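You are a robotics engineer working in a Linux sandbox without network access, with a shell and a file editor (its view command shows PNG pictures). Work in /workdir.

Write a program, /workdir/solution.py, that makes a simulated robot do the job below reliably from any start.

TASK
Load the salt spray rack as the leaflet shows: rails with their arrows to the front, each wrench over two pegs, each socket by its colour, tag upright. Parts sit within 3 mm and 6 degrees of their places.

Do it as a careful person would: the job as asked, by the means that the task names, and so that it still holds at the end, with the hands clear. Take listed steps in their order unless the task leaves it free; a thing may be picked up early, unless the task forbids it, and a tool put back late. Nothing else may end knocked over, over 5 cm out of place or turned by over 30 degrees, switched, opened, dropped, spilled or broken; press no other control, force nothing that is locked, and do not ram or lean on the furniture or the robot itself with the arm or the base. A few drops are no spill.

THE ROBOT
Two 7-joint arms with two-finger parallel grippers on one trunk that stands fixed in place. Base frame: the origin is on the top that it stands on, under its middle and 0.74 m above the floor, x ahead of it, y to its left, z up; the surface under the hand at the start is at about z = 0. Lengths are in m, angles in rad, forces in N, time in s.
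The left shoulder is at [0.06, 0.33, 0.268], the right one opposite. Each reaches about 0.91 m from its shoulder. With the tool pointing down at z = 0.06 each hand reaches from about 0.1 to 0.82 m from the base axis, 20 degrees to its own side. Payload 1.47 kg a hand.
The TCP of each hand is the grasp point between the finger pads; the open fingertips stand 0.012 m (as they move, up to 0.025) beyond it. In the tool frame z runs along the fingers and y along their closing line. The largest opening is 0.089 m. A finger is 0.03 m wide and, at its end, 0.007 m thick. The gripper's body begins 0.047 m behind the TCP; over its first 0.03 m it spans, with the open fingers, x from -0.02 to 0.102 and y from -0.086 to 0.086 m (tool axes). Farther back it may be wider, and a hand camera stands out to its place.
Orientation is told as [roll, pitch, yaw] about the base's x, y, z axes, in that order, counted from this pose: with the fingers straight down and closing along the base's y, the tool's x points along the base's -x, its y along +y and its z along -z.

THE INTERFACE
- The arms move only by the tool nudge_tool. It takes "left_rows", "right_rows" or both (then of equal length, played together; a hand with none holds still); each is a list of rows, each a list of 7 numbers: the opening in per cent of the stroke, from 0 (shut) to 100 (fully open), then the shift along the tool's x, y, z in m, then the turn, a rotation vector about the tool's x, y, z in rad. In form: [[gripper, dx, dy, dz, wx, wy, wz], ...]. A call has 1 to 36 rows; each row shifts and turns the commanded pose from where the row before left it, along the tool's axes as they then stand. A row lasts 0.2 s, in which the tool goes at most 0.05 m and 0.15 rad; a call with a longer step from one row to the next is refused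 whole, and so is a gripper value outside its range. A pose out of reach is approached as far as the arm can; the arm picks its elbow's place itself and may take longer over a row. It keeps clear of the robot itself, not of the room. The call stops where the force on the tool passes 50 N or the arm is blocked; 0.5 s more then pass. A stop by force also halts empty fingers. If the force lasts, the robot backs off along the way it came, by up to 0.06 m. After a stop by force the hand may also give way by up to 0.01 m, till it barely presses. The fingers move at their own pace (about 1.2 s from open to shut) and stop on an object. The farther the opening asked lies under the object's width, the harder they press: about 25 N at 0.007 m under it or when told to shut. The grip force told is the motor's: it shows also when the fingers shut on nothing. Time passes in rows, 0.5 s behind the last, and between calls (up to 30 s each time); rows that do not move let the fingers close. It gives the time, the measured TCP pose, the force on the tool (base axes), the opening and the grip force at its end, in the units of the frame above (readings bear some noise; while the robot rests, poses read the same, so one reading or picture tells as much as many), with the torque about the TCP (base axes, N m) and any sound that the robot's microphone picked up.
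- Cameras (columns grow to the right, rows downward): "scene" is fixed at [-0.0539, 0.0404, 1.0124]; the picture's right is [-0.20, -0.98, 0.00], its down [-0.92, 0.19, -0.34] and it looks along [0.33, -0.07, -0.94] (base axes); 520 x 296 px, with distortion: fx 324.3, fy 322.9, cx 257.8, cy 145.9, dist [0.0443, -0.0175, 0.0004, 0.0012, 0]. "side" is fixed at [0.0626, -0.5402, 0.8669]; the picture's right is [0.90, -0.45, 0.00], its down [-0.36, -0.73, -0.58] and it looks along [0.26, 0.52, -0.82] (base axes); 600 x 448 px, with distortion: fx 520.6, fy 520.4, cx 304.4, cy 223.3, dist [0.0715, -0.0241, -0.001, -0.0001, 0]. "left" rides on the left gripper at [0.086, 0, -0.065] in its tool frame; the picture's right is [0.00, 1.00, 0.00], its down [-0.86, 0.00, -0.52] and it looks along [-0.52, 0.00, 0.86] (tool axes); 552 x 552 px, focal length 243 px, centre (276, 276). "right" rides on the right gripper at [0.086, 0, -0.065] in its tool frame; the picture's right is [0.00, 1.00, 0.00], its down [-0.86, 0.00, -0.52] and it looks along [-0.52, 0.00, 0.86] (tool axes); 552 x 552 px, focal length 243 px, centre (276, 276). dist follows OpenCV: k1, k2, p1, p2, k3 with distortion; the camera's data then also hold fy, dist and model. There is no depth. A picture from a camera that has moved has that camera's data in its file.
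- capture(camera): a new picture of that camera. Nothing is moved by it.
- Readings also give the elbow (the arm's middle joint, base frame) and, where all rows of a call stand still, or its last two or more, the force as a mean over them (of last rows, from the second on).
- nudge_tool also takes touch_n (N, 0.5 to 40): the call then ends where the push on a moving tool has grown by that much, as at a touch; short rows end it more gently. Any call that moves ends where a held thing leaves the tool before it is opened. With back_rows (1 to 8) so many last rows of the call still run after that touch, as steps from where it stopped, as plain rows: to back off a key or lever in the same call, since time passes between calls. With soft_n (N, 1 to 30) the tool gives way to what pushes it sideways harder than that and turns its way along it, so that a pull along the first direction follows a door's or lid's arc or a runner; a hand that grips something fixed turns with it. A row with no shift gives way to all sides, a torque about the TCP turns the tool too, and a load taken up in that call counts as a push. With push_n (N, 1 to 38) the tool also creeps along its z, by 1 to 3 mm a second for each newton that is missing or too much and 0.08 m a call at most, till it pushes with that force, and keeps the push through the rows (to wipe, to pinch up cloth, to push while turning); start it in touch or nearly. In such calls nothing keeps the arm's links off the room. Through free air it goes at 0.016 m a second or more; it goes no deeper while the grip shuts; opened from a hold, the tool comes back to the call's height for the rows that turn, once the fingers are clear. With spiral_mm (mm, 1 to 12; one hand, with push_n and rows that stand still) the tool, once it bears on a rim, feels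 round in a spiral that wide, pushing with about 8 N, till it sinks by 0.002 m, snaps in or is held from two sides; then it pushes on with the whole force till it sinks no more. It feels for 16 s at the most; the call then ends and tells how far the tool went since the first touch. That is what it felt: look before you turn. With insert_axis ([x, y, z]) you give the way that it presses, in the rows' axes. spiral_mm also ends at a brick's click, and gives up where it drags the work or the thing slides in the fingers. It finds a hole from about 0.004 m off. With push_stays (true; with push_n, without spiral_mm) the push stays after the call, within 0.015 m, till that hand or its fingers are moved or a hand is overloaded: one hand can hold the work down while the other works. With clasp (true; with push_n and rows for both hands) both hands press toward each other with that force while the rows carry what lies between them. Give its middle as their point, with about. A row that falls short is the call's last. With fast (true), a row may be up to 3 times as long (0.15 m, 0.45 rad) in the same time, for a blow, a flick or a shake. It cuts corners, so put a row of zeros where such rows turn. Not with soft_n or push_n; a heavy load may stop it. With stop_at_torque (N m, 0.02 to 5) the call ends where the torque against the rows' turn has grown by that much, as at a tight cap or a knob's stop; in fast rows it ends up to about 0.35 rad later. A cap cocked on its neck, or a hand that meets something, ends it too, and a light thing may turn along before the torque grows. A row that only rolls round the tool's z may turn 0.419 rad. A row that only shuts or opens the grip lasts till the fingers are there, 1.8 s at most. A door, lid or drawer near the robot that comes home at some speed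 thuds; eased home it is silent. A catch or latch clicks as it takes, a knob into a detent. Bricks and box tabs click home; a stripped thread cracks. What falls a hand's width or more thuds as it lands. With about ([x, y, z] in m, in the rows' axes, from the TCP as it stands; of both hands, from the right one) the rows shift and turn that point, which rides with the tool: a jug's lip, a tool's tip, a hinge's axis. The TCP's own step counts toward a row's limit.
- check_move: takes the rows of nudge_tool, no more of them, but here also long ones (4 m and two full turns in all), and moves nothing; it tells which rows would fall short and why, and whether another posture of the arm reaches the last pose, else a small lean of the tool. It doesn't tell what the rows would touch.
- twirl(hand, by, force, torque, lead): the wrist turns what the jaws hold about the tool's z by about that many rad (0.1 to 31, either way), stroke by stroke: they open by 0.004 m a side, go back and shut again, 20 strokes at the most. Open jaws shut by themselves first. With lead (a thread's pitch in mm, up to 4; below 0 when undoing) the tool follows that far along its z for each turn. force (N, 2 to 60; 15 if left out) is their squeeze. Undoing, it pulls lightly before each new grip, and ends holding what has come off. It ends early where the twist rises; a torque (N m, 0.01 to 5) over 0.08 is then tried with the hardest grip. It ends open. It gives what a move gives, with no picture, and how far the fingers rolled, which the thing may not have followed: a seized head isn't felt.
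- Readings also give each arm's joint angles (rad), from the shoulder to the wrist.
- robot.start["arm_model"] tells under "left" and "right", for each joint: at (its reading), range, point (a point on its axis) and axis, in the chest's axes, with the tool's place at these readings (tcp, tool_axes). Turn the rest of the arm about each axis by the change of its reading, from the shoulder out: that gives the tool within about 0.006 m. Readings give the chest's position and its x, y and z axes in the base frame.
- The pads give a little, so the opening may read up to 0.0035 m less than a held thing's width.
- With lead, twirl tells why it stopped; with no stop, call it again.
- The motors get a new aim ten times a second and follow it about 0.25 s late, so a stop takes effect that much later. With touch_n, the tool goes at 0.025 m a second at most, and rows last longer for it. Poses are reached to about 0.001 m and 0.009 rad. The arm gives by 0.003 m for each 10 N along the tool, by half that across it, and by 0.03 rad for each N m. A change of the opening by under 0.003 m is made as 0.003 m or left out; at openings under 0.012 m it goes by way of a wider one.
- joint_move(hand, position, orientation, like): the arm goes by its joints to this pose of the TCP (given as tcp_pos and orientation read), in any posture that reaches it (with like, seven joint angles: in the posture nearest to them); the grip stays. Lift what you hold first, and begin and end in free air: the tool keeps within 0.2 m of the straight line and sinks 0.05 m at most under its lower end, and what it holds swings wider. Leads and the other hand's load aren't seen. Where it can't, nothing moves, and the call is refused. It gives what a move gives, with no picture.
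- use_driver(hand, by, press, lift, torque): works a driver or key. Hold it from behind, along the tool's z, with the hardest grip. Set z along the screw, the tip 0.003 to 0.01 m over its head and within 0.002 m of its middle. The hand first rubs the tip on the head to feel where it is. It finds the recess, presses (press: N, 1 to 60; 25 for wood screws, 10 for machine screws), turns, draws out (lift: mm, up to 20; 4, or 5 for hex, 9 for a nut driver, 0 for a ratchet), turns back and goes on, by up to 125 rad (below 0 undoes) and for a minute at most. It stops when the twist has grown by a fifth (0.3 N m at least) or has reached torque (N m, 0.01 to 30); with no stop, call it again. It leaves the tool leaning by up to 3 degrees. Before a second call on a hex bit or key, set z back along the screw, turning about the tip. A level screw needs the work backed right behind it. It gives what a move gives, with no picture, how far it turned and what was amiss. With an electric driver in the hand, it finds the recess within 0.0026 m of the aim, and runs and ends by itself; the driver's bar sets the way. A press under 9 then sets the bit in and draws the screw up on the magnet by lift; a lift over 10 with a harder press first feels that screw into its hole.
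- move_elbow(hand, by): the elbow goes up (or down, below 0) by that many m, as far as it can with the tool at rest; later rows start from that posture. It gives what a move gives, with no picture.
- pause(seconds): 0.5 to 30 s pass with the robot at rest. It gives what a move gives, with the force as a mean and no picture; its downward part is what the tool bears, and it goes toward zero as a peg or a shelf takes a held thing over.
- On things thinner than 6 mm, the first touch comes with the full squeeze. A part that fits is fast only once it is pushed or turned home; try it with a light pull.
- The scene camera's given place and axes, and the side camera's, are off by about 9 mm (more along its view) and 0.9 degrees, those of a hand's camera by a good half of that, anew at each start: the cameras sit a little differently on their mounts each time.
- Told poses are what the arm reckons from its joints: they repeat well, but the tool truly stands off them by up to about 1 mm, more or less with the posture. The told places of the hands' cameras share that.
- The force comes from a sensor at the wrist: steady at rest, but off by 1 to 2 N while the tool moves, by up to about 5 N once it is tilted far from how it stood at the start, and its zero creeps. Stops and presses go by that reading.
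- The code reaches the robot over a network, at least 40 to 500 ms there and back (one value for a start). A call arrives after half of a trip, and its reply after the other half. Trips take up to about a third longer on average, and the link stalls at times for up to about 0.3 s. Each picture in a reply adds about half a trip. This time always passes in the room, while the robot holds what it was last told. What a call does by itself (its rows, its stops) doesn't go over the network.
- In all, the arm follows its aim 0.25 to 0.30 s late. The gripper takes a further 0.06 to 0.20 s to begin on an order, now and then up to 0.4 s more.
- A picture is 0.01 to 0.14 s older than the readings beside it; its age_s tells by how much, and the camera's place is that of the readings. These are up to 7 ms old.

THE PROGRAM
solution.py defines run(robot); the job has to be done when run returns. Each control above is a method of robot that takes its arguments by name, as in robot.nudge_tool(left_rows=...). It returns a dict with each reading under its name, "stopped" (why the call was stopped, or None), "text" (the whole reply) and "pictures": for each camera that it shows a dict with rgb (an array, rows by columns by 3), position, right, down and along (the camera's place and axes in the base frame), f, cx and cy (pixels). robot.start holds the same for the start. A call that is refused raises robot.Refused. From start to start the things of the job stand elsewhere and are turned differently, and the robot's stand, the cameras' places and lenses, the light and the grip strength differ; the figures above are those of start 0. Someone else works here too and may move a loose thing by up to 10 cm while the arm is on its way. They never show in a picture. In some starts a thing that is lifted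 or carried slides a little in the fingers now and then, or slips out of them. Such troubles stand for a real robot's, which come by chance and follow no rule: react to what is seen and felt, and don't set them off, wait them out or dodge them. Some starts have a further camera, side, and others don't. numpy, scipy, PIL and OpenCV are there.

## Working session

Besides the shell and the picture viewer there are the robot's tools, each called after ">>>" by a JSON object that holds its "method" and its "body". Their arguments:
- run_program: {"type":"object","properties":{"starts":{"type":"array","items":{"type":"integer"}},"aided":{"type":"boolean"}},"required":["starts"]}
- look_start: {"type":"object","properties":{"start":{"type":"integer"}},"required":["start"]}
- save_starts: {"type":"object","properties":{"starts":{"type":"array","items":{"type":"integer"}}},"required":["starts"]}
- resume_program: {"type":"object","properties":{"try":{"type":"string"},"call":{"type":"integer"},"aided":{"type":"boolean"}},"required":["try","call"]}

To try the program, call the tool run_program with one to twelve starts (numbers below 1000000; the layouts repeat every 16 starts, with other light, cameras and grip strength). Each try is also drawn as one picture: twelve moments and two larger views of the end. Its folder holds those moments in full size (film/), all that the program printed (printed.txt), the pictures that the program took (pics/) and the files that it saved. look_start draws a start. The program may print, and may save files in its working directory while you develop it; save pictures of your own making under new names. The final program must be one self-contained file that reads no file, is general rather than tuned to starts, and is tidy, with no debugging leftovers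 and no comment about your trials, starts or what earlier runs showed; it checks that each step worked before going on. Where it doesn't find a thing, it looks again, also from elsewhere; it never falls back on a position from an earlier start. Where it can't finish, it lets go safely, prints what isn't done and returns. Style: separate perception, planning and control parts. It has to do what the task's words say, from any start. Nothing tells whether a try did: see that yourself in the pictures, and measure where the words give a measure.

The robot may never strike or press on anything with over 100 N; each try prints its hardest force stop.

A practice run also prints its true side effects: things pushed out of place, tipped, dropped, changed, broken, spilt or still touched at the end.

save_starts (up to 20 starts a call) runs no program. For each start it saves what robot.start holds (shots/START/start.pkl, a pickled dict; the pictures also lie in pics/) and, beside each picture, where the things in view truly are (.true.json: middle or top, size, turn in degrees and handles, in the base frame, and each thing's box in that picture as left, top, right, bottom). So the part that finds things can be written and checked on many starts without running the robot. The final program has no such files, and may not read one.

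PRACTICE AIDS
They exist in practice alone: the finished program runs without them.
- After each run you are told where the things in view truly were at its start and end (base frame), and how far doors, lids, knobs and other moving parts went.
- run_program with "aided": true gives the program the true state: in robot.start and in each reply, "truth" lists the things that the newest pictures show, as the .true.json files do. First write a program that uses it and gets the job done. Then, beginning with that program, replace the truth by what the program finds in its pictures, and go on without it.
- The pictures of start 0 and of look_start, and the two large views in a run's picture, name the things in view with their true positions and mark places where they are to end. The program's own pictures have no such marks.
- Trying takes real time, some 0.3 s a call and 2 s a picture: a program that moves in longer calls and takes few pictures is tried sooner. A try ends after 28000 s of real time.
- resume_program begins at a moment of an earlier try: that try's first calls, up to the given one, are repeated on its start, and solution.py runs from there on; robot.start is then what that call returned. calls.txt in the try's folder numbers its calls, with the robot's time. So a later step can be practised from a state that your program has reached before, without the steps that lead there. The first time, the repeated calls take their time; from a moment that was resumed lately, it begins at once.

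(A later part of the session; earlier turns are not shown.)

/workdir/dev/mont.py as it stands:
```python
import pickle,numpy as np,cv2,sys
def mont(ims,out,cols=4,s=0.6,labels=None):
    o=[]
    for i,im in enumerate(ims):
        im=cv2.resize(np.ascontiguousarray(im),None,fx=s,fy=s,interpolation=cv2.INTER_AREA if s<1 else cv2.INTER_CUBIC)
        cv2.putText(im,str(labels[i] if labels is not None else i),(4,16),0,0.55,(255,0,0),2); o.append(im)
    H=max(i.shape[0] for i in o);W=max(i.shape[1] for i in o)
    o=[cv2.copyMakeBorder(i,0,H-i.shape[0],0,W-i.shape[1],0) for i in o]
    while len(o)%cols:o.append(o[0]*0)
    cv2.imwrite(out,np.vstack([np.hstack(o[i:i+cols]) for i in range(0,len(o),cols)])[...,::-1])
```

```bash
cd /workdir; cat src/70_job.py
```

```text
# ======================================================================================
# Control 2: the job
# ======================================================================================

# Where each hand waits (x, y, z, twist), and from where it surveys the table (x, y, yaw in degrees).
PARKS = {'left': (0.30, 0.54, 0.35, -2.2), 'right': (0.32, -0.52, 0.36, 2.2)}
SURVEYS = {'left': ((0.36, -0.12, 15), (0.42, 0.16, 45), (0.38, 0.32, 90), (0.32, 0.40, 180), (0.28, 0.08, 180),
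                    (0.13, 0.08, 150)),
           'right': ((0.38, -0.36, -80), (0.32, -0.28, 180))}
SHIFTS = ((0, 0), (0.03, -0.03), (0, 0.04))             # of the survey, if it has to be done again
TRIES = 14


class Job:
    def __init__(self, robot):
        self.arms = [Arm(robot, 'left'), Arm(robot, 'right')]
        self.arm = self.arms[0]         # the one at work; the other one is parked
        self.scene = Scene()
        self.hold = None                # the part in its hand
        self.sought = set()             # the other parts that a step has already searched for
        self.chance = np.random.default_rng(0)

    # ---- getting about

    def travel(self, tool):
        arm, hold = self.arm, self.hold
        planner = Planner(self.scene, hold and hold.part)
        arm.follow(planner.route(arm.reach, arm.aim, tool, max(arm.gap, arm.opening), hold and hold.pose))

    def park(self):
        *position, twist = PARKS[self.arm.side]
        self.travel(self.arm.reach.tool(position, self.arm.reach.polar(position)[1], twist))

    def use(self, arm):
        if arm is not self.arm:
            self.park()
            self.arm = arm

    def straighten(self):
        """Takes the hand up into free air, and there brings the arm back to its plain posture."""
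        reach = self.arm.reach
        azimuth, twist, _ = reach.posture(self.arm.tool)
        azimuth, twist = reach.sign * np.clip(reach.sign * azimuth, -0.9, 0.3), np.clip(twist, -2, 2)
        position = reach.point(0.36, azimuth, 0.35)
        self.travel(reach.tool(position, azimuth, twist))
        self.arm.straighten(position, twist)

    # ---- looking

    def look_at(self, spot, heights, twists):
        """Views of the spot, one for each height and twist of the hand."""
        views, planner = [], Planner(self.scene)
        for height, twist in zip(heights, twists):
            if (tool := planner.vantage(self.arm.reach, spot, height, twist)) is not None:
                self.travel(tool)
                views.append(self.arm.look())
        return views

    def survey(self, arm, shift):
        """Views of that arm's side of the table."""
        self.use(arm)
        arm.opening, views = STROKE, []
        for x, y, yaw in SURVEYS[arm.side]:
            self.travel(tool_pose((x + shift[0], y + shift[1], 0.31), yaw * DEG))
            views.append(arm.look())
        return views

    def begin(self):
        """Raises both hands, calibrates their cameras on the rack and finds all things."""
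        left, right = self.arms
        for arm in (right, left):
            radius, azimuth = arm.reach.polar(arm.tool[:3, 3])
            arm.follow([pose(arm.reach.point(min(radius, 0.42), azimuth, 0.36), arm.tool)])
        right.straighten(np.array(PARKS['right'][:3]), PARKS['right'][3])
        left.straighten(np.array([0.36, 0.1, 0.36]), -2.2)
        scene = self.scene
        for shift in SHIFTS:
            views = self.survey(left, shift)
            scene.find_rack(views)
            if scene.rack.lost:
                continue
            views += self.look_at(scene.rack.middle, (0.15, 0.19, 0.15), (1.75, 0, -1.9))
            views += self.survey(right, shift)
            views += self.look_at(scene.rack.middle, (0.15, 0.19, 0.15), (-1.9, 0, 1.75))
            calibrate([scene.rack], views, (28, 20, 14, 10, 7, 5, 3, 2, 2))
            if all(credit(scene.rack, [view]) > FOUND for view in views if view.shows(scene.rack.skin).mean() > 0.5):
                scene.search([thing for thing in scene.furniture if thing.lost], views)
                if not any(thing.lost for thing in scene.furniture) or shift is SHIFTS[-1]:
                    return scene.search(scene.parts, views)
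        raise Trouble('the rack was not found')

    def stand_by(self, spot):
        """Takes an open hand that can look at the spot, and gives the spot's radius and azimuth for it."""
        if self.arm.reach.polar(spot)[0] > 0.62:
            self.use(min(self.arms, key=lambda arm: arm.reach.polar(spot)[0]))
        self.arm.opening = STROKE
        return self.arm.reach.polar(spot)

    def look_closer(self, part, views):
        """Looks at both ends or faces of a part that may have fallen over, and settles anew how it lies."""
        _, azimuth = self.stand_by(part.middle)
        x, y, _ = part.pose[:3, 1 if part.kind is TAG else 2]
        for heading in np.arctan2(y, x) + np.array([0, np.pi]):
            spot = part.middle + 0.075 * turn(heading * Z) @ X
            views = views + self.look_at(spot, [0.1], [np.clip(wrap(heading - azimuth), -2.2, 2.2)])
        part.lost, part.leads = True, part.leads[:-1]
        self.scene.search([part], views, around(part.middle, 0.07), fallen=True)

    def look_at_face(self, part):
        """Looks down on a wrench that may have fallen on its face. It is folded over twice at the most."""
        self.stand_by(part.middle)
        views = self.look_at(part.middle, (0.09, 0.09), (0.8, -0.8))
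        self.scene.check(part, views)
        part.face_down = (bool(views) and part.pose[2, 2] > 0.85 and part.folds < 2
                          and all(blank(part, view, self.scene.others(part)) for view in views))

    def find(self, thing):
        """Searches for a lost thing: around its last place first, and then all over the table."""
        def search(views, area):
            scene.review(views)
            lost = [other for other in (scene.rack, *scene.parts) if other.lost]
            scene.search(lost, views, area, fallen=True)
            for other in lost:
                if other.kind.two_ended and not other.lost:
                    self.look_closer(other, views)
                elif other.kind.lettered and not other.lost:
                    self.look_at_face(other)

        scene, shift = self.scene, self.chance.uniform(-0.025, 0.025, 3)
        if thing.pose[2, 3] > -1:
            spot = thing.middle
            radius, _ = self.stand_by(spot)
            twist = np.copysign(1.9 if radius > 0.24 else 0.8, self.arm.reach.posture(self.arm.tool)[1])
            if views := self.look_at(spot + shift, (0.18, 0.18, 0.18), (twist, 0, -twist)):
                search(views, around(spot, 0.22))
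        if thing.lost:
            arms = sorted(self.arms, key=lambda arm: arm is not self.arm)
            search([view for arm in arms for view in self.survey(arm, shift)], TABLE)
        if thing.lost:
            raise Trouble(f'the {thing.kind.name} was not found')

    # ---- one part

    def plan(self, step, parts):
        """The next move. If there is none, the parts are to be looked at anew."""
        hands = [(arm.reach, arm.tool, 0.4 * (arm is not self.arm)) for arm in self.arms]
        if move := next_move(self.scene, step, parts, hands):
            return move
        for part in parts:
            part.lost = True
        raise Trouble(f'no way was found to take the {step.name} to its place')

    def feasible(self, move, planner):
        """Asks the robot whether its arm can go the whole way. If not, the pose in question is barred."""
        arm, grasp = self.arm, move.grasp
        pick, place = raised(move.pick, HOVER), raised(move.place, HOVER)
        for second_go in (False, True):
            if second_go or (arm.askew and distance(arm.tool, pick) > 0.02):
                self.straighten()
            there = [*planner.route(arm.reach, arm.aim, pick, grasp.gap), move.pick, move.pick]
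            onward = move.fold or [*planner.route(arm.reach, pick, place, grasp.width, inverse(grasp.tool)), move.place]
            if arm.can_follow(there + onward):
                return True
        arm.reach.barred.append(onward[-1] if arm.can_follow(there) else move.pick)
        return False

    def approach(self, step):
        """Brings a hand over the part to be moved next, and gives the move as planned on a look from there."""
        scene, seen = self.scene, None
        for _ in range(10):
            parts = [part for part in scene.of_kind(step.kind) if part not in scene.rack.mates]
            for thing in (scene.rack, *parts, *(part for part in scene.parts if (step, part) not in self.sought)):
                if thing.lost:
                    self.sought.add((step, thing))
                    self.find(thing)
                    return None
            move = self.plan(step, [seen] if seen in parts else parts)
            hover = raised(move.pick, HOVER)
            if move.part is seen and close_to(self.arm.tool, hover, 0.012, 0.3):
                return move
            self.use(next(arm for arm in self.arms if arm.reach is move.reach))
            seen = None
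            if self.feasible(move, Planner(scene, move.part)):
                self.arm.opening = move.grasp.gap
                self.travel(hover)
                view, seen = self.arm.look(), move.part
                scene.check(seen, [view])
                if not seen.lost:
                    seen.read_features([view], scene.others(seen))
                scene.review([view])
        raise Trouble(f'the {step.name} could not be approached')

    def pick(self, move):
        """Comes down on the part with a last look, and takes hold of it."""
        arm, part, scene = self.arm, move.part, self.scene
        if abs(arm.opening - move.grasp.gap) > MM:
            arm.open_to(move.grasp.gap)
        expected = move.pick
        arm.reach.barred.append(expected)       # until it has worked
        arm.follow([raised(expected, HOVER * 0.9), raised(expected, 0.03)], 0.005, touch_n=6)
        scene.check(part, [arm.look()])
        if part.lost or distance(move.pick, expected) > 5 * MM:
            raise Trouble(f'the {part.kind.name} is no longer where it was')
        pick = pose(move.pick[:3, 3], expected)
        arm.follow([raised(pick, 0.027), raised(pick, 5 * MM)], 0.005, touch_n=6)
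        grazing = lowest(pick, finger_boxes(move.grasp.width)) < 2 * MM
        if arm.try_path([raised(pick, -4 * MM * grazing)], 0.0015, touch_n=4):
            arm.rise(0.5 * MM, 0.002)
        arm.open_to(0)
        if arm.holds and -4 * MM < arm.gap - move.grasp.width < 2.5 * MM:
            view, closing = arm.look(), arm.tool[:3, 1]
            centred = shifted(part.pose, closing * (closing @ (arm.tool[:3, 3] - pick[:3, 3])))
            score, place = part.match(centred, [view], part.slack / 4, (3, 2), scene.others(part))
            if score > GONE or move.grasp.width < 4.5 * MM:     # between the fingers, little shows of a thin part
                part.mates, part.leads, part.pose = [], [], place
                arm.reach.barred.pop()
                self.hold = Hold(part, view)
                return
        arm.open_to(min(max(move.grasp.gap, arm.gap + 8 * MM), STROKE))
        part.lost = True
        raise Trouble(f'the fingers did not close on the {part.kind.name}')

    def drag(self, move):
        """Presses the shut fingertips on the part and draws it along."""
        arm = self.arm
        move.part.lost = True
        arm.follow([raised(move.pick, HOVER * 0.9), raised(move.pick, 5 * MM)], 0.005, touch_n=6)
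        arm.try_path([raised(move.pick, -8 * MM)], 0.0015, touch_n=4)
        arm.try_path([arm.aim] * 5 + [shifted(arm.aim, (move.goal - move.part.pose)[:3, 3])], 0.003, push_n=6)
        arm.open_to(0.01)
        arm.rise(HOVER, 0.015)

    def fold(self, move):
        """Folds the held wrench over onto its other face, and lets go of it."""
        way = [shifted(tool, (self.arm.aim - move.fold[0])[:3, 3]) for tool in move.fold]
        move.part.folds += 1
        try:
            self.arm.follow(way[1:-1], 0.005, touch_n=20)
            self.lower(way[-1], 4 * MM)
        finally:
            self.let_go(move.grasp.gap)
            move.part.pose = move.part.home = move.goal

    def line_up(self, move, step, height):
        """Brings the held part to that height over its goal, as the hand's camera sees the two."""
        arm, hold, scene = self.arm, self.hold, self.scene
        turned = inverse(scene.goal(step)) @ move.goal
        for _ in range(4):
            view = arm.look()
            if not hold.update(view):
                raise Trouble(f'the {hold.part.kind.name} is not as it was in the hand')
            if move.final:
                scene.check_rack(view)
                if scene.rack.lost:
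                    raise Trouble('the rack is no longer where it was')
                move.goal = scene.goal(step) @ turned
            ready = raised(hold.tool_for(move.goal), height)
            if close_to(arm.tool, ready, 3 * MM, 2 * DEG):
                return
            arm.follow([raised(ready, max(0, arm.aim[2, 3] - ready[2, 3])), ready], 0.005, touch_n=6)

    def lower(self, tool, height):
        """Lowers the held part from that height until it bears, and gives how far over the pose that was."""
        self.arm.try_path([raised(tool, height), raised(tool, -4 * MM)], 0.0015, touch_n=4)
        return self.arm.tool[2, 3] - tool[2, 3]

    def put(self, move, step):
        """Lifts the held part, sets it on its goal, and tells whether it went all the way down."""
        arm, hold = self.arm, self.hold
        depth = step.depth if move.final else 0
        arm.rise(0.02, 0.007)
        arm.rise(HOVER - 0.02, 0.025)
        self.travel(raised(hold.tool_for(move.goal), HOVER))
        if hold.edge_on:
            hold.measure_droop(arm.look())
        for _ in range(3):
            self.line_up(move, step, depth + 7 * MM)
            seat = hold.tool_for(move.goal)
            if self.lower(seat, depth + 5 * MM) > 2.5 * MM and move.final:
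                arm.try_path([pose((*arm.aim[:2, 3], seat[2, 3]), seat)], 0.001, touch_n=7)
                if arm.tool[2, 3] - seat[2, 3] > depth - 3 * MM:
                    arm.feel_down()
            left = arm.tool[2, 3] - seat[2, 3]
            if left < depth - 3 * MM or not move.final:
                return left < 2.5 * MM
            arm.rise(depth + 7 * MM - left, 0.004)
        raise Trouble(f'the {step.name} did not go onto its place')

    def let_go(self, gap):
        """Opens the hand and lifts it off the part, which counts as lost until it is seen again."""
        arm, part = self.arm, self.hold.part
        part.pose, part.lost, self.hold = arm.tool @ self.hold.pose, True, None
        arm.open_to(gap)
        arm.rise(0.03, 0.008)
        arm.opening = STROKE
        arm.rise(HOVER - 0.03, 0.025)

    def confirm(self, move):
        """Looks whether the part has stayed where it was put."""
        arm, part, scene = self.arm, move.part, self.scene
        view = arm.look()
        part.pose, part.slack = move.goal, RESTING
        if move.final:
            scene.rack.mates.append(part)
            scene.check_rack(view)
        scene.check(part, [view], SEATED if move.final else RESTING)
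        if part.kind is RAIL and not part.lost:
            part.read_features([view], scene.others(part))
        if part.kind.two_ended and part.strayed and move.final:
            self.look_closer(part, [view])

    def do(self, step):
        """Makes one move toward a step. Whether the step is then done is told by what the scene shows."""
        move = self.approach(step)
        if move and not move.grasp.width:
            self.drag(move)
        elif move and move.fold:
            self.pick(move)
            self.fold(move)
        elif move:
            self.pick(move)
            down = self.put(move, step)
            self.let_go(move.grasp.gap)
            if down:
                self.confirm(move)

    def recover(self):
        """Puts a part that the hand still holds back where it came from, and lifts the hand clear."""
        arm, hold = self.arm, self.hold
        if hold:
            with suppress(Trouble):
                if arm.holds:
                    arm.rise(0.03, 0.007)
                    self.travel(raised(hold.tool_for(hold.part.home), HOVER))
                    arm.follow([raised(hold.tool_for(hold.part.home), 0.02)], 0.005, touch_n=6)
            with suppress(Trouble):
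                if arm.holds:
                    self.lower(raised(arm.aim, -arm.aim[2, 3]), arm.aim[2, 3])
            with suppress(Trouble):
                self.let_go(hold.gap + 9 * MM)
        with suppress(Trouble):
            arm.try_path([raised(arm.aim, max(0.01, 0.14 - arm.aim[2, 3]))], 0.015)

    def inspect(self):
        """Looks the loaded rack over from three sides."""
        scene = self.scene
        views = self.look_at(scene.rack.middle, (0.2, 0.2, 0.2), (1.9, 0, -1.9))
        scene.check(scene.rack, views)
        for part in scene.parts:
            scene.check_seat(part, views)
        for rail in scene.of_kind(RAIL):
            if not rail.lost:
                rail.read_features(views, scene.others(rail))

    def load(self):
        """Does the leaflet's steps in their order, until a last look shows every part in its place."""
        tries, inspected = dict.fromkeys(STEPS, 0), False
        while (steps := self.scene.steps_left()) or not inspected:
            try:
                if steps:
                    step, inspected = steps[0], False
                    tries[step] += 1
                    if tries[step] > TRIES:
                        return
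                    self.do(step)
                else:
                    inspected = True
                    self.inspect()
            except Trouble as trouble:
                print(f'Trying again: {trouble}.')
                self.recover()


def run(robot):
    job = Job(robot)
    try:
        job.begin()
        job.load()
        job.park()
    except (Trouble, robot.Refused) as trouble:
        print(f'Stopped: {trouble}.')
        job.recover()
    steps = job.scene.steps_left()
    print('Not done: ' + ', '.join(step.name for step in steps) if steps else 'The rack is loaded.')
```

```bash
cd /workdir; cat src/60_arm.py src/25_hand.py; cat dev/debug_tail.py; ./build.sh debug fold1.py
```

```text
# ======================================================================================
# Control 1: one arm
# ======================================================================================

class Trouble(Exception):
    """Something has not worked out; the step is to be tried anew."""


class Arm:
    def __init__(self, robot, side):
        self.robot, self.side, self.reach, self.camera = robot, side, Reach(side), Camera()
        self.opening = STROKE           # as asked; it is 0 while the hand holds a part
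        self.read(robot.start)

    def read(self, reply, aim=None):
        """Takes the readings from a reply, and gives the reason why its call was stopped, if any.

        Rows go on from the pose that was last aimed at, which the measured one only comes near to.
        """
        position, orientation, self.gap, self.joints = (
            reply[f'{self.side}_{name}'] for name in ('tcp_pos', 'orientation', 'finger_gap', 'joint angles'))
        self.tool = pose(position, Rotation.from_euler('xyz', orientation).as_matrix() @ DOWN)
        miss = np.inf if aim is None or reply.get('stopped') else distance(aim, self.tool)
        self.aim = between(aim, self.tool, 0.25 if miss < 1.7 * MM else 0.8) if miss < 8 * MM else self.tool
        return reply.get('stopped')

    @property
    def holds(self):
        return self.opening == 0 and self.gap > 1.2 * MM

    def row(self, here, there):
        step = inverse(here) @ there
        return [float(value) for value in (100 * min(self.opening / STROKE, 1), *step[:3, 3], *rotvec(step))]

    def nudge(self, stations, **guards):
        rows = [*map(self.row, [self.aim, *stations], stations)]
        try:
            reply = self.robot.nudge_tool(**{f'{self.side}_rows': rows}, **guards)
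        except self.robot.Refused as refusal:
            raise Trouble(f'a move of the {self.side} hand was refused: {refusal}') from refusal
        return self.read(reply, None if 'push_n' in guards else stations[-1])

    def try_path(self, path, stride=0.045, **guards):
        """Moves the tool through the poses, and gives the reason if it was stopped on the way."""
        stations = []
        for here, there in zip([self.aim, *path], path):
            count = int(max(distance(here, there) / stride, angle_of(inverse(here) @ there) / 0.135)) + 1
            stations += [between(here, there, (k + 1) / count) for k in range(count)]
        stations += [stations[-1]] * 2
        for first in range(0, len(stations), 36):
            stopped = self.nudge(stations[first:first + 36], **guards)
            if self.opening == 0 and not self.holds:
                raise Trouble(f'the part has slipped out of the {self.side} hand')
            if stopped:
                return stopped

    def feel_down(self):
        """Presses the held part down on the rim that it has met, and feels round until it goes in."""
        self.try_path([self.aim], push_n=8, spiral_mm=4, insert_axis=[*map(float, -self.aim[2, :3])])

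    def follow(self, path, stride=0.045, **guards):
        if stopped := self.try_path(path, stride, **guards):
            raise Trouble(f'the {self.side} hand was stopped: {stopped}')

    def rise(self, height, stride):
        self.follow([raised(self.aim, height)], stride)

    def open_to(self, opening):
        self.opening = opening
        self.nudge([self.aim])

    def can_follow(self, path):
        stations = [self.aim, *path[::len(path) // 30 + 1], path[-1]]
        try:
            reply = self.robot.check_move(**{f'{self.side}_rows': [*map(self.row, stations, stations[1:])]})
        except self.robot.Refused:
            return True
        return 'fall short' not in reply['text']

    @property
    def askew(self):
        """Whether the elbow has wandered far out of the upright plane through shoulder and hand."""
        return abs(self.joints[2]) > 0.9 or abs(self.joints[4]) > 0.9

    def straighten(self, position, twist):
        """Goes through free air to a pose with the tool upright, and puts the elbow up in its plane."""
        _, azimuth = self.reach.polar(position)
        like = [-self.reach.sign * azimuth, -0.4, 0, 2.1, 0, 1.45, self.reach.sign * twist]
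        try:
            self.read(self.robot.joint_move(hand=self.side, position=[*map(float, position)], like=[*map(float, like)],
                                            orientation=[0, 0, float(wrap(azimuth + np.pi + twist))]))
        except self.robot.Refused:
            self.follow(self.reach.arc(self.aim, self.reach.tool(position, azimuth, twist)))

    def look(self):
        picture = self.robot.capture(camera=self.side)['pictures'][self.side]
        return View(picture, self.camera, self.tool, self.gap)


# ======================================================================================
# The hand
# ======================================================================================

STROKE, SHUT = 0.0889, 0.003
LENS = np.array([0.086, 0, -0.065])
PALM = np.array([((-27, -54, -60), (27, 54, -45))]) * MM
BACK_OF_HAND = np.array([((-38, -54, -170), (38, 54, -60)), ((-60, -25, -125), (-30, 25, -80)),
                         ((30, -15, -105), (75, 15, -76)), ((71, -15, -105), (109, 15, -61)),
                         ((-48, -48, -290), (48, 48, -170))]) * MM


def tool_pose(position, yaw, lean=(0, 0, 0)):
    return pose(position, turn(lean) @ turn((0, 0, yaw)) @ DOWN)


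def fingertip(gap):
    """How far the fingertips stand beyond the TCP: they swing forward as they close."""
    return np.sqrt(0.055 ** 2 - (gap / 2 - 0.009) ** 2) - 0.030


@lru_cache
def finger_boxes(gap):
    """Lower and upper corners of the boxes that make up the fingers, in the tool's frame."""
    y, z = gap / 2 / MM, fingertip(gap) / MM
    finger = [(15, 6.5, 0, 42), (8.5, 12.5, 7, 42), (15, 19, 34, 54), (15, 36, 46, 66), (18, 52, 57, 90)]
    boxes = [((-half, low, z - top), (half, high, z - bottom))
             for half, out, bottom, top in finger for low, high in ((y, y + out), (-y - out, -y))]
    return np.array(boxes) * MM


def hand_boxes(gap):
    return np.vstack([finger_boxes(gap), PALM, BACK_OF_HAND])


# ---------------- DEBUG TAIL ----------------
import pickle as _pickle, time as _time, traceback as _tb, builtins as _bi
np.set_printoptions(precision=2, suppress=True, linewidth=200)
_LOG = []; _REC = []; _STATE = {'t': 0.0, 'truth': {}, 'n': 0}
def _log(*a):
    line = '[%d %.1f] ' % (_STATE['n'], _STATE['t']) + ' '.join(str(x) for x in a); _LOG.append(line)
    if _STATE.get('echo'): _bi.print(line)
def print(*a):
    _log('PRINT', *a); _bi.print('[%d]' % _STATE['n'], *[str(x)[:150] for x in a])
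def _v6(T): return np.r_[T[:3, 3] / MM, rotvec(T) / DEG].round(2)
def _d6(a, b, c=(0, 0, 0)): return np.r_[(apply(b, c) - apply(a, c)) / MM, rotvec(b[:3, :3] @ a[:3, :3].T) / DEG].round(2)
class _Robot:
    def __init__(s, r): s.r, s.start, s.Refused = r, r.start, r.Refused; _REC.append(('start', {}, s.strip(r.start)))
    def strip(s, rep):
        rep = dict(rep); rep['pictures'] = {k: {a: b for a, b in v.items() if a != 'rgb'} for k, v in (rep.get('pictures') or {}).items()}; return rep
    def __getattr__(s, name):
        def call(**kw):
            _STATE['n'] += 1
            try: rep = getattr(s.r, name)(**kw)
            except s.Refused as e:
                _log('REFUSED', name, e); _REC.append((name, kw, str(e))); raise
            _REC.append((name, kw, s.strip(rep))); _STATE['t'] = rep.get('time_s', _STATE['t'])
            if rep.get('stopped') and 'as was asked' not in rep['stopped']: _log('STOPPED', name, rep['stopped'], [(k, rep[k]) for k in rep if 'wrist_' in k and (k.split('_')[0] + '_rows') in kw])
            if 'leant' in rep.get('text', ''): print('LEANT', [l for l in rep['text'].splitlines() if 'leant' in l])
            if name == 'check_move' and 'fall short' in rep['text']: _log('CHECK', rep['text'][:400])
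            return rep
        return call
def _wrap(cls, name, after=None, before=None):
    f = getattr(cls, name)
    def g(*a, **k):
        b = before(*a, **k) if before else None
        r = f(*a, **k)
        if after: after(r, b, *a, **k)
        return r
    setattr(cls, name, g)
_wrap(Thing, 'match', lambda r, b, s, place, views, slack, reaches, bl, axes=None: len(views) == 1 and _STATE.get('quiet') != 1 and _log('   match', s.kind.name, '%.2f' % r[0], len(reaches), _d6(place, r[1], s.shape.middle) if axes is None else ('tool', _d6(inverse(axes) @ place, inverse(axes) @ r[1], s.shape.middle))))
def _q(v):
    _STATE['quiet'] = v
_wrap(Scene, 'search', lambda r, b, s, things, *a, **k: (_q(0), _log('search', [(t.kind.name, 'LOST' if t.lost else ((t.middle / MM).round().astype(int).tolist(), t.pose[:3, 2].round(2).tolist(), 'F' if t.slack is FALLEN else 'R', round(credit(t, a[0], s.others(t, *t.mates)), 2))) for t in things])), lambda *a, **k: _q(1))
_wrap(Job, 'plan', lambda m, b, s, step, parts: _log('plan', m.part.kind.name, m.reach.sign, 'final' if m.final else 'RELAY' if m.grasp.width else 'DRAG', 'w%.0f' % (m.grasp.width / MM), 'cost %.2f gap %.0f' % (m.cost, m.grasp.gap / MM), 'lean %.0f/%.0f' % tuple(angle_between(x[:3, 2], -Z) / DEG for x in (m.pick, m.place)), 'tw %.1f/%.1f' % tuple(m.reach.posture(x)[1] for x in (m.pick, m.place)), m.pick[:3, 3].round(3).tolist()))
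_wrap(Hold, '__init__', lambda r, b, s, part, view: _log('picked', part.kind.name, 'gap %.1f' % (s.gap / MM), _v6(s.pose)))
_wrap(Hold, 'update', lambda r, b, s, v: _log('   hold', r, _d6(b, s.pose, s.shape.middle), '%.2f' % (lambda m: m.support() / m.weight.sum())(Match(Body(s.shape, v.tool @ s.pose), v, 2))), lambda s, v: s.pose)
_wrap(Hold, 'measure_droop', lambda r, b, s, v: _log('   droop', _d6(b, s.pose)), lambda s, v: s.pose)
_wrap(Arm, 'feel_down', lambda r, b, s: _log('   feel', _d6(b, s.tool)), lambda s: s.tool)
_wrap(Job, 'lower', lambda r, b, s, *a: _log('   lower left %.1f' % (r / MM)))
_wrap(Arm, 'try_path', lambda r, b, s, path, stride=0.045, **g: (stride < 0.0016 or r or distance(s.tool, path[-1]) > 0.003) and _log('   path', s.side, 'STOP' if r else '', 'err', _d6(path[-1], s.tool), 'gap %.1f' % (s.gap / MM)))
_wrap(Arm, 'straighten', lambda r, b, s, *a: _log('straighten', s.side, b, s.joints), lambda s, *a: s.joints)
def _off(s, part):
    return min((_d6(pose(), inverse(s.scene.rack.pose @ st.place) @ part.pose, part.shape.middle) for st in STEPS if st.kind is part.kind), key=lambda d: np.linalg.norm(d[:3]))
_wrap(Job, 'confirm', lambda r, b, s, m: _log('let go', m.part.kind.name, 'LOST' if m.part.lost else _off(s, m.part)))
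_wrap(Job, 'inspect', lambda r, b, s: [_log('inspect', p.kind.name, 'LOST' if p.lost else _off(s, p)) for p in s.scene.parts])
_wrap(Job, 'begin', lambda r, b, s: _log('begin', [_v6(a.camera.correction) for a in s.arms], _v6(s.scene.rack.pose)))
_CASES = []; _J = []
_wrap(Job, '__init__', lambda r, b, s, robot: _J.append(s))
_wrap(Arm, 'look', lambda v, b, s: (setattr(v, 'n', _STATE['n']), setattr(v, 'side', s.side)))
def _case(s, things, views, area=TABLE, fallen=False):
    T = [s.rack, s.tag_holder] + s.furniture + s.parts
    return dict(n=_STATE['n'], poses=[t.pose for t in T], homes=[t.home for t in T], lost=[t.lost for t in T], mates=[[T.index(m) for m in t.mates] for t in T], area=area,
        views=[(v.n, v.side, v.tool, float(v.gap)) for v in views], cams={a.side: (a.camera.correction, list(a.camera.tints)) for a in _J[0].arms}, tools=[a.tool for a in _J[0].arms])
_wrap(Scene, 'search', lambda r, C, s, *a, **k: k.get('fallen') and _CASES.append(dict(C, after=[(t.pose, t.lost, t.slack is FALLEN) for t in [s.rack, s.tag_holder] + s.furniture + s.parts])), _case)
_run = run
def run(robot):
    t0 = _time.process_time()
    try: _run(_Robot(robot))
    except Exception:
        _log(_tb.format_exc()); _bi.print(_tb.format_exc()[-700:])
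    finally:
        _log('cpu %.0f' % (_time.process_time() - t0))
        if not _STATE.get('replay'):
            open('log.txt', 'w').write('\n'.join(_LOG) + '\n'); _pickle.dump(_REC, open('rec.pkl', 'wb')); _pickle.dump(_CASES, open('cases.pkl', 'wb'))
2215 solution.py
```

>>> {"method": "run_program", "body": {"starts": [133]}}

```text
start 133: the program ran to its end; ended at 429 s after 168 calls; force stops 0; side effects: none; picture: runs/032_start133/film.png
truly, at the start (base frame, m): rack base middle [0.246, -0.094, 0.017], turned 1.0 degrees; peg rail middle [0.429, 0.075, 0.018], turned -100.0 degrees; peg rail middle [0.366, 0.142, 0.018], turned -79.0 degrees; silver ring wrench middle [0.345, -0.352, 0.017], turned 4.0 degrees; silver test socket middle [0.231, 0.082, 0.019], turned 5.0 degrees; black ring wrench middle [0.34, -0.272, 0.017], turned 4.0 degrees; black test socket middle [0.433, -0.036, 0.019], turned -108.0 degrees; gold ring wrench middle [0.348, -0.392, 0.017], turned 4.0 degrees; gold test socket middle [0.312, 0.085, 0.019], turned -35.0 degrees; blue ring wrench middle [0.342, -0.312, 0.017], turned 4.0 degrees; blue test socket middle [0.447, 0.019, 0.019], turned -120.0 degrees; collector tube middle [0.285, 0.263, 0.038], turned 34.0 degrees; fog funnel middle [0.115, 0.153, 0.023], turned -93.0 degrees; batch tag middle [0.546, 0.219, 0.029], turned -116.0 degrees; stem thermometer middle [0.337, -0.55, 0.069], turned -90.0 degrees; air pipe middle [0.395, -0.55, 0.077], turned -90.0 degrees
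truly, at the end (base frame, m): rack base middle [0.246, -0.094, 0.017], turned 1.0 degrees; peg rail middle [0.429, 0.075, 0.018], turned -100.0 degrees; peg rail middle [0.366, 0.142, 0.018], turned -79.0 degrees; silver ring wrench middle [0.345, -0.352, 0.017], turned 4.0 degrees; silver test socket middle [0.231, 0.082, 0.019], turned 5.0 degrees; black ring wrench middle [0.511, -0.117, 0.004], turned -90.0 degrees; black test socket middle [0.433, -0.036, 0.019], turned -108.0 degrees; gold ring wrench middle [0.348, -0.392, 0.017], turned 4.0 degrees; gold test socket middle [0.312, 0.085, 0.019], turned -35.0 degrees; blue ring wrench middle [0.505, -0.352, 0.004], turned 120.0 degrees; blue test socket middle [0.447, 0.019, 0.019], turned -120.0 degrees; collector tube middle [0.285, 0.263, 0.038], turned 34.0 degrees; fog funnel middle [0.115, 0.153, 0.023], turned -93.0 degrees; batch tag middle [0.546, 0.219, 0.029], turned -116.0 degrees; stem thermometer middle [0.337, -0.55, 0.069], turned -90.0 degrees; air pipe middle [0.395, -0.55, 0.077], turned -90.0 degrees
black wrench angle 15.0 F [0.5, 0.1, -1.0] gap 22.0
black wrench angle 30.0 F [0.5, 0.2, -0.9] gap 22.0
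black wrench angle 45.0 F [0.7, 0.1, -0.6] gap 22.0
black wrench angle 60.0 F [0.6, -0.2, -1.5] gap 22.0
black wrench angle 75.0 F [0.4, 0.0, -1.4] gap 22.0
black wrench angle 90.0 F [0.3, 0.0, -1.3] gap 22.0
black wrench angle 105.0 F [0.5, 0.3, 0.5] gap 22.0
black wrench angle 120.0 F [0.4, 0.0, -0.2] gap 22.0
black wrench angle 135.0 F [0.2, -0.1, -0.4] gap 22.0
black wrench angle 150.0 F [0.6, 0.2, 0.1] gap 22.0
black wrench angle 165.0 F [0.2, -0.2, -0.2] gap 22.0
[105] face black wrench down [ 512. -117.    4.]
blue wrench angle 15.0 F [-0.1, 0.1, -0.4] gap 16.1
blue wrench angle 30.0 F [0.4, 0.2, -0.2] gap 16.1
blue wrench angle 45.0 F [0.4, -0.1, -0.3] gap 16.1
blue wrench angle 60.0 F [0.5, 0.0, -0.3] gap 16.1
blue wrench angle 75.0 F [0.4, 0.0, -0.4] gap 16.1
blue wrench angle 90.0 F [0.4, 0.0, -0.1] gap 16.1
blue wrench angle 105.0 F [0.6, -0.1, -0.2] gap 16.1
blue wrench angle 120.0 F [0.5, 0.4, -0.1] gap 16.1
blue wrench angle 135.0 F [0.4, 0.1, 0.3] gap 16.1
blue wrench angle 150.0 F [0.5, 0.1, 0.1] gap 16.1
blue wrench angle 165.0 F [0.3, 0.1, 0.1] gap 16.1
[167] face blue wrench up [ 506. -351.    4.]
[168] Not done: left rail, right rail, blue wrench, gold wrench, black wrench, silver wrench, silver socket, black socket, gold socket, blue socket, tag, tu
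```

```bash
cd /workdir; cat dev/pv.py; ls runs/032_start133/pics | tr '\n' ' '; grep -n "plan\|search\|PRINT\|picked\|lower" runs/032_start133/log.txt | cut -c1-220
```

```text
"""pv.py run cols scale n... : montage of a run's own pictures"""
import sys,glob,cv2; sys.path.insert(0,'/workdir/dev')
from mont import mont
d,cols,s,*ns=sys.argv[1:]
fs=[glob.glob('/workdir/runs/%s/pics/%03d_*.png'%(d,int(n)))[0] for n in ns]
mont([cv2.imread(f)[60:440,86:466,::-1] for f in fs],'/workdir/v/a.png',int(cols),float(s),ns)
000_left.json 000_left.png 000_right.json 000_right.png 000_scene.json 000_scene.png 000_side.json 000_side.png 007_left.json 007_left.png 010_left.json 010_left.png 012_left.json 012_left.png 015_left.json 015_left.png 017_left.json 017_left.png 020_left.json 020_left.png 023_left.json 023_left.png 025_left.json 025_left.png 028_left.json 028_left.png 033_right.json 033_right.png 036_right.json 036_right.png 038_right.json 038_right.png 041_right.json 041_right.png 043_right.json 043_right.png 049_right.json 049_right.png 052_right.json 052_right.png 057_right.json 057_right.png 062_right.json 062_right.png 064_right.json 064_right.png 070_right.json 070_right.png 076_right.json 076_right.png 083_right.json 083_right.png 087_right.json 087_right.png 089_right.json 089_right.png 094_right.json 094_right.png 096_right.json 096_right.png 099_right.json 099_right.png 103_right.json 103_right.png 107_right.json 107_right.png 110_right.json 110_right.png 114_right.json 114_right.png 117_right.json 117_right.png 123_right.json 123_right.png 125_right.json 125_right.png 128_right.json 128_right.png 131_right.json 131_right.png 133_right.json 133_right.png 137_right.json 137_right.png 139_right.json 139_right.png 144_right.json 144_right.png 148_right.json 148_right.png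 150_right.json 150_right.png 156_right.json 156_right.png 159_right.json 159_right.png 161_right.json 161_right.png 166_right.json 166_right.png 168_right.json 168_right.png 171_right.json 171_right.png 175_right.json 175_right.png 178_right.json 178_right.png 181_right.json 181_right.png 184_right.json 184_right.png 188_right.json 188_right.png 193_right.json 193_right.png 195_right.json 195_right.png 198_right.json 198_right.png 200_right.json 200_right.png 202_right.json 202_right.png 3:[33 76.4] search [('leaflet', ([653, -144, 134], [0.01, -0.01, 1.0], 'R', np.float64(0.63))), ('instrument stand', ([396, -550, 70], [0.0, -0.0, 1.0], 'R', np.float64(0.75))), ('funnel holder', ([360, 215, 13], [0.0, 0
4:[33 76.4] search [('rail', ([430, 75, 19], [-0.0, 0.0, 1.0], 'R', np.float64(0.79))), ('rail', ([367, 142, 19], [0.0, -0.01, 1.0], 'R', np.float64(0.79))), ('blue wrench', ([343, -313, 16], [0.0, -0.01, 1.0], 'R', np.f
6:[33 76.4] plan black wrench -1 RELAY w11 cost 10.46 gap 24 lean 1/0 tw -0.1/1.3 [0.341, -0.273, 0.039]
10:[36 114.0] plan black wrench -1 RELAY w11 cost 10.08 gap 24 lean 1/0 tw -0.1/1.3 [0.341, -0.273, 0.041]
14:[42 131.1] picked black wrench gap 11.2 [  -0.38    0.78   22.98 -179.92    0.3    -0.06]
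18:[49 147.5]    lower left 1.3
21:[53 152.7] plan black wrench -1 RELAY w22 cost 5.99 gap 35 lean 50/50 tw 1.9/1.7 [0.511, -0.3, 0.03]
27:[58 164.3] plan black wrench -1 RELAY w11 cost 11.20 gap 24 lean 1/0 tw 1.3/1.3 [0.511, -0.211, 0.029]
32:[63 179.7] plan black wrench -1 RELAY w22 cost 5.99 gap 35 lean 50/50 tw 1.9/1.7 [0.51, -0.3, 0.03]
37:[66 184.2] plan black wrench -1 RELAY w22 cost 5.80 gap 35 lean 50/51 tw 1.9/1.7 [0.511, -0.301, 0.03]
41:[72 195.1] picked black wrench gap 22.0 [ 39.13  -0.29  84.96 162.28  -0.85  77.84]
43:[91 239.9]    lower left -3.7
44:[101 258.6] search [('black wrench', ([512, -117, 4], [0.0, 0.0, 1.0], 'R', np.float64(0.81)))]
45:[105 282.2] PRINT face black wrench down [ 512. -117.    4.]
46:[105 282.2] plan blue wrench -1 RELAY w8 cost 10.91 gap 21 lean 0/0 tw 0.0/-1.1 [0.343, -0.313, 0.039]
50:[108 294.1] plan blue wrench -1 RELAY w8 cost 10.78 gap 21 lean 1/0 tw 0.0/-1.1 [0.344, -0.313, 0.039]
54:[114 313.1] picked blue wrench gap 8.8 [   0.18    0.9    22.8  -179.98    0.47   -0.12]
58:[121 328.6]    lower left -0.3
61:[125 333.9] plan blue wrench -1 RELAY w16 cost 6.08 gap 29 lean 50/50 tw -1.8/-1.6 [0.436, -0.229, 0.03]
65:[128 338.8] plan blue wrench -1 RELAY w16 cost 6.08 gap 29 lean 50/50 tw -1.8/-1.6 [0.435, -0.229, 0.03]
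69:[134 349.4] picked blue wrench gap 16.1 [  25.6    -0.19   70.   -161.96    0.32  -77.32]
71:[153 388.5]    lower left -2.9
72:[163 407.7] search [('blue wrench', ([506, -351, 4], [-0.0, 0.0, 1.0], 'R', np.float64(0.79)))]
73:[167 422.5] PRINT face blue wrench up [ 506. -351.    4.]
74:[168 428.4] PRINT Not done: left rail, right rail, blue wrench, gold wrench, black wrench, silver wrench, silver socket, black socket, gold socket, blue socket, tag, tube, funnel
```

```bash
cd /workdir; export OMP_NUM_THREADS=1; python3 dev/pv.py 032_start133 6 0.7 83 89 96 99 103 107 110 114 117 123 131 133 150 159 161 166 168 171 175 178 181 184 200 202; sed -n 95,136p src/35_search.py; grep -n "def blank" -A22 src/35_search.py
```

```text
                for row, column in zip(rows[order], columns[order])]


def likeness(body, views, blockers=()):
    """How well the views show the body's edges and its colours, each from 0 to 1."""
    shape, edges, colours = body.shape, np.array([0, 8.0]), {}
    step = max(1, len(shape.skin) // 400)
    skin, paint = shape.skin[::step], shape.paint[::step]
    for view in views:
        match = Match(body, view, 2, blockers)
        if not match.size:
            continue
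        edges += match.support(), match.weight.sum()
        shown = view.shows(apply(body.pose, skin), blockers)
        shown[shown] = ~shape.hides(skin[shown], apply(inverse(body.pose), view.eye))
        for colour in set(paint[shown]) - {None}:
            pixels = view.project(apply(body.pose, skin[shown & (paint == colour)]))
            cells = pixels // (shape.grain * MM * view.focal / np.linalg.norm(body.middle - view.eye))
            pixels = pixels[np.unique(cells @ (1, 1e4), return_index=True)[1]]      # faces count as large as they look
            colours.setdefault(colour, []).extend(sample(view.paint(colour), [pixels], cv2.INTER_LINEAR)[0] / 255)
    weights = [min(len(values), 15) for values in colours.values()]
    return edges[0] / edges[1], np.dot([np.mean(values) for values in colours.values()], weights) / max(sum(weights), 1)


def printed(body, view, blockers):
    """How plainly the view shows a dark band where the body's print should be; below 0 if it is missing."""
    points, normals = apply(body.pose, body.shape.print[:, 0]), body.shape.print[:, 1] @ body.pose[:3, :3].T
    rows = points + np.array([-5.5, 5.5, -1, -0.5, 0, 0.5, 1])[:, None, None] * MM * body.pose[:3, 2]
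    facing = (unit(view.eye - points) * normals).sum(1) > 0.3
    rows = rows[:, facing & view.shows(rows[0], blockers) & view.shows(rows[1], blockers)]
    if rows.shape[1] < 8:
        return 0
    lightness = np.log(sample(view.image, view.project(rows)).mean((1, 2)) + 8)
    return lightness[:2].min() - lightness[2:].min() - 0.015


def blank(body, view, blockers):
    """Whether the view shows the middle of a wrench's shaft to be plain, without the streaks of its lettering."""
    points = apply(body.pose, np.array([[(x / 2, y / 2, 2.5) for x in range(-30, 31)] for y in range(-3, 4)]) * MM)
    lightness = sample(view.image, view.project(points)).mean((0, 2))
    streaks = np.abs(2 * lightness[4:-4] - lightness[:-8] - lightness[8:])
    return view.shows(points[3], blockers).all() and np.median(streaks) < 2.6
131:def blank(body, view, blockers):
132-    """Whether the view shows the middle of a wrench's shaft to be plain, without the streaks of its lettering."""
133-    points = apply(body.pose, np.array([[(x / 2, y / 2, 2.5) for x in range(-30, 31)] for y in range(-3, 4)]) * MM)
134-    lightness = sample(view.image, view.project(points)).mean((0, 2))
135-    streaks = np.abs(2 * lightness[4:-4] - lightness[:-8] - lightness[8:])
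136-    return view.shows(points[3], blockers).all() and np.median(streaks) < 2.6
```

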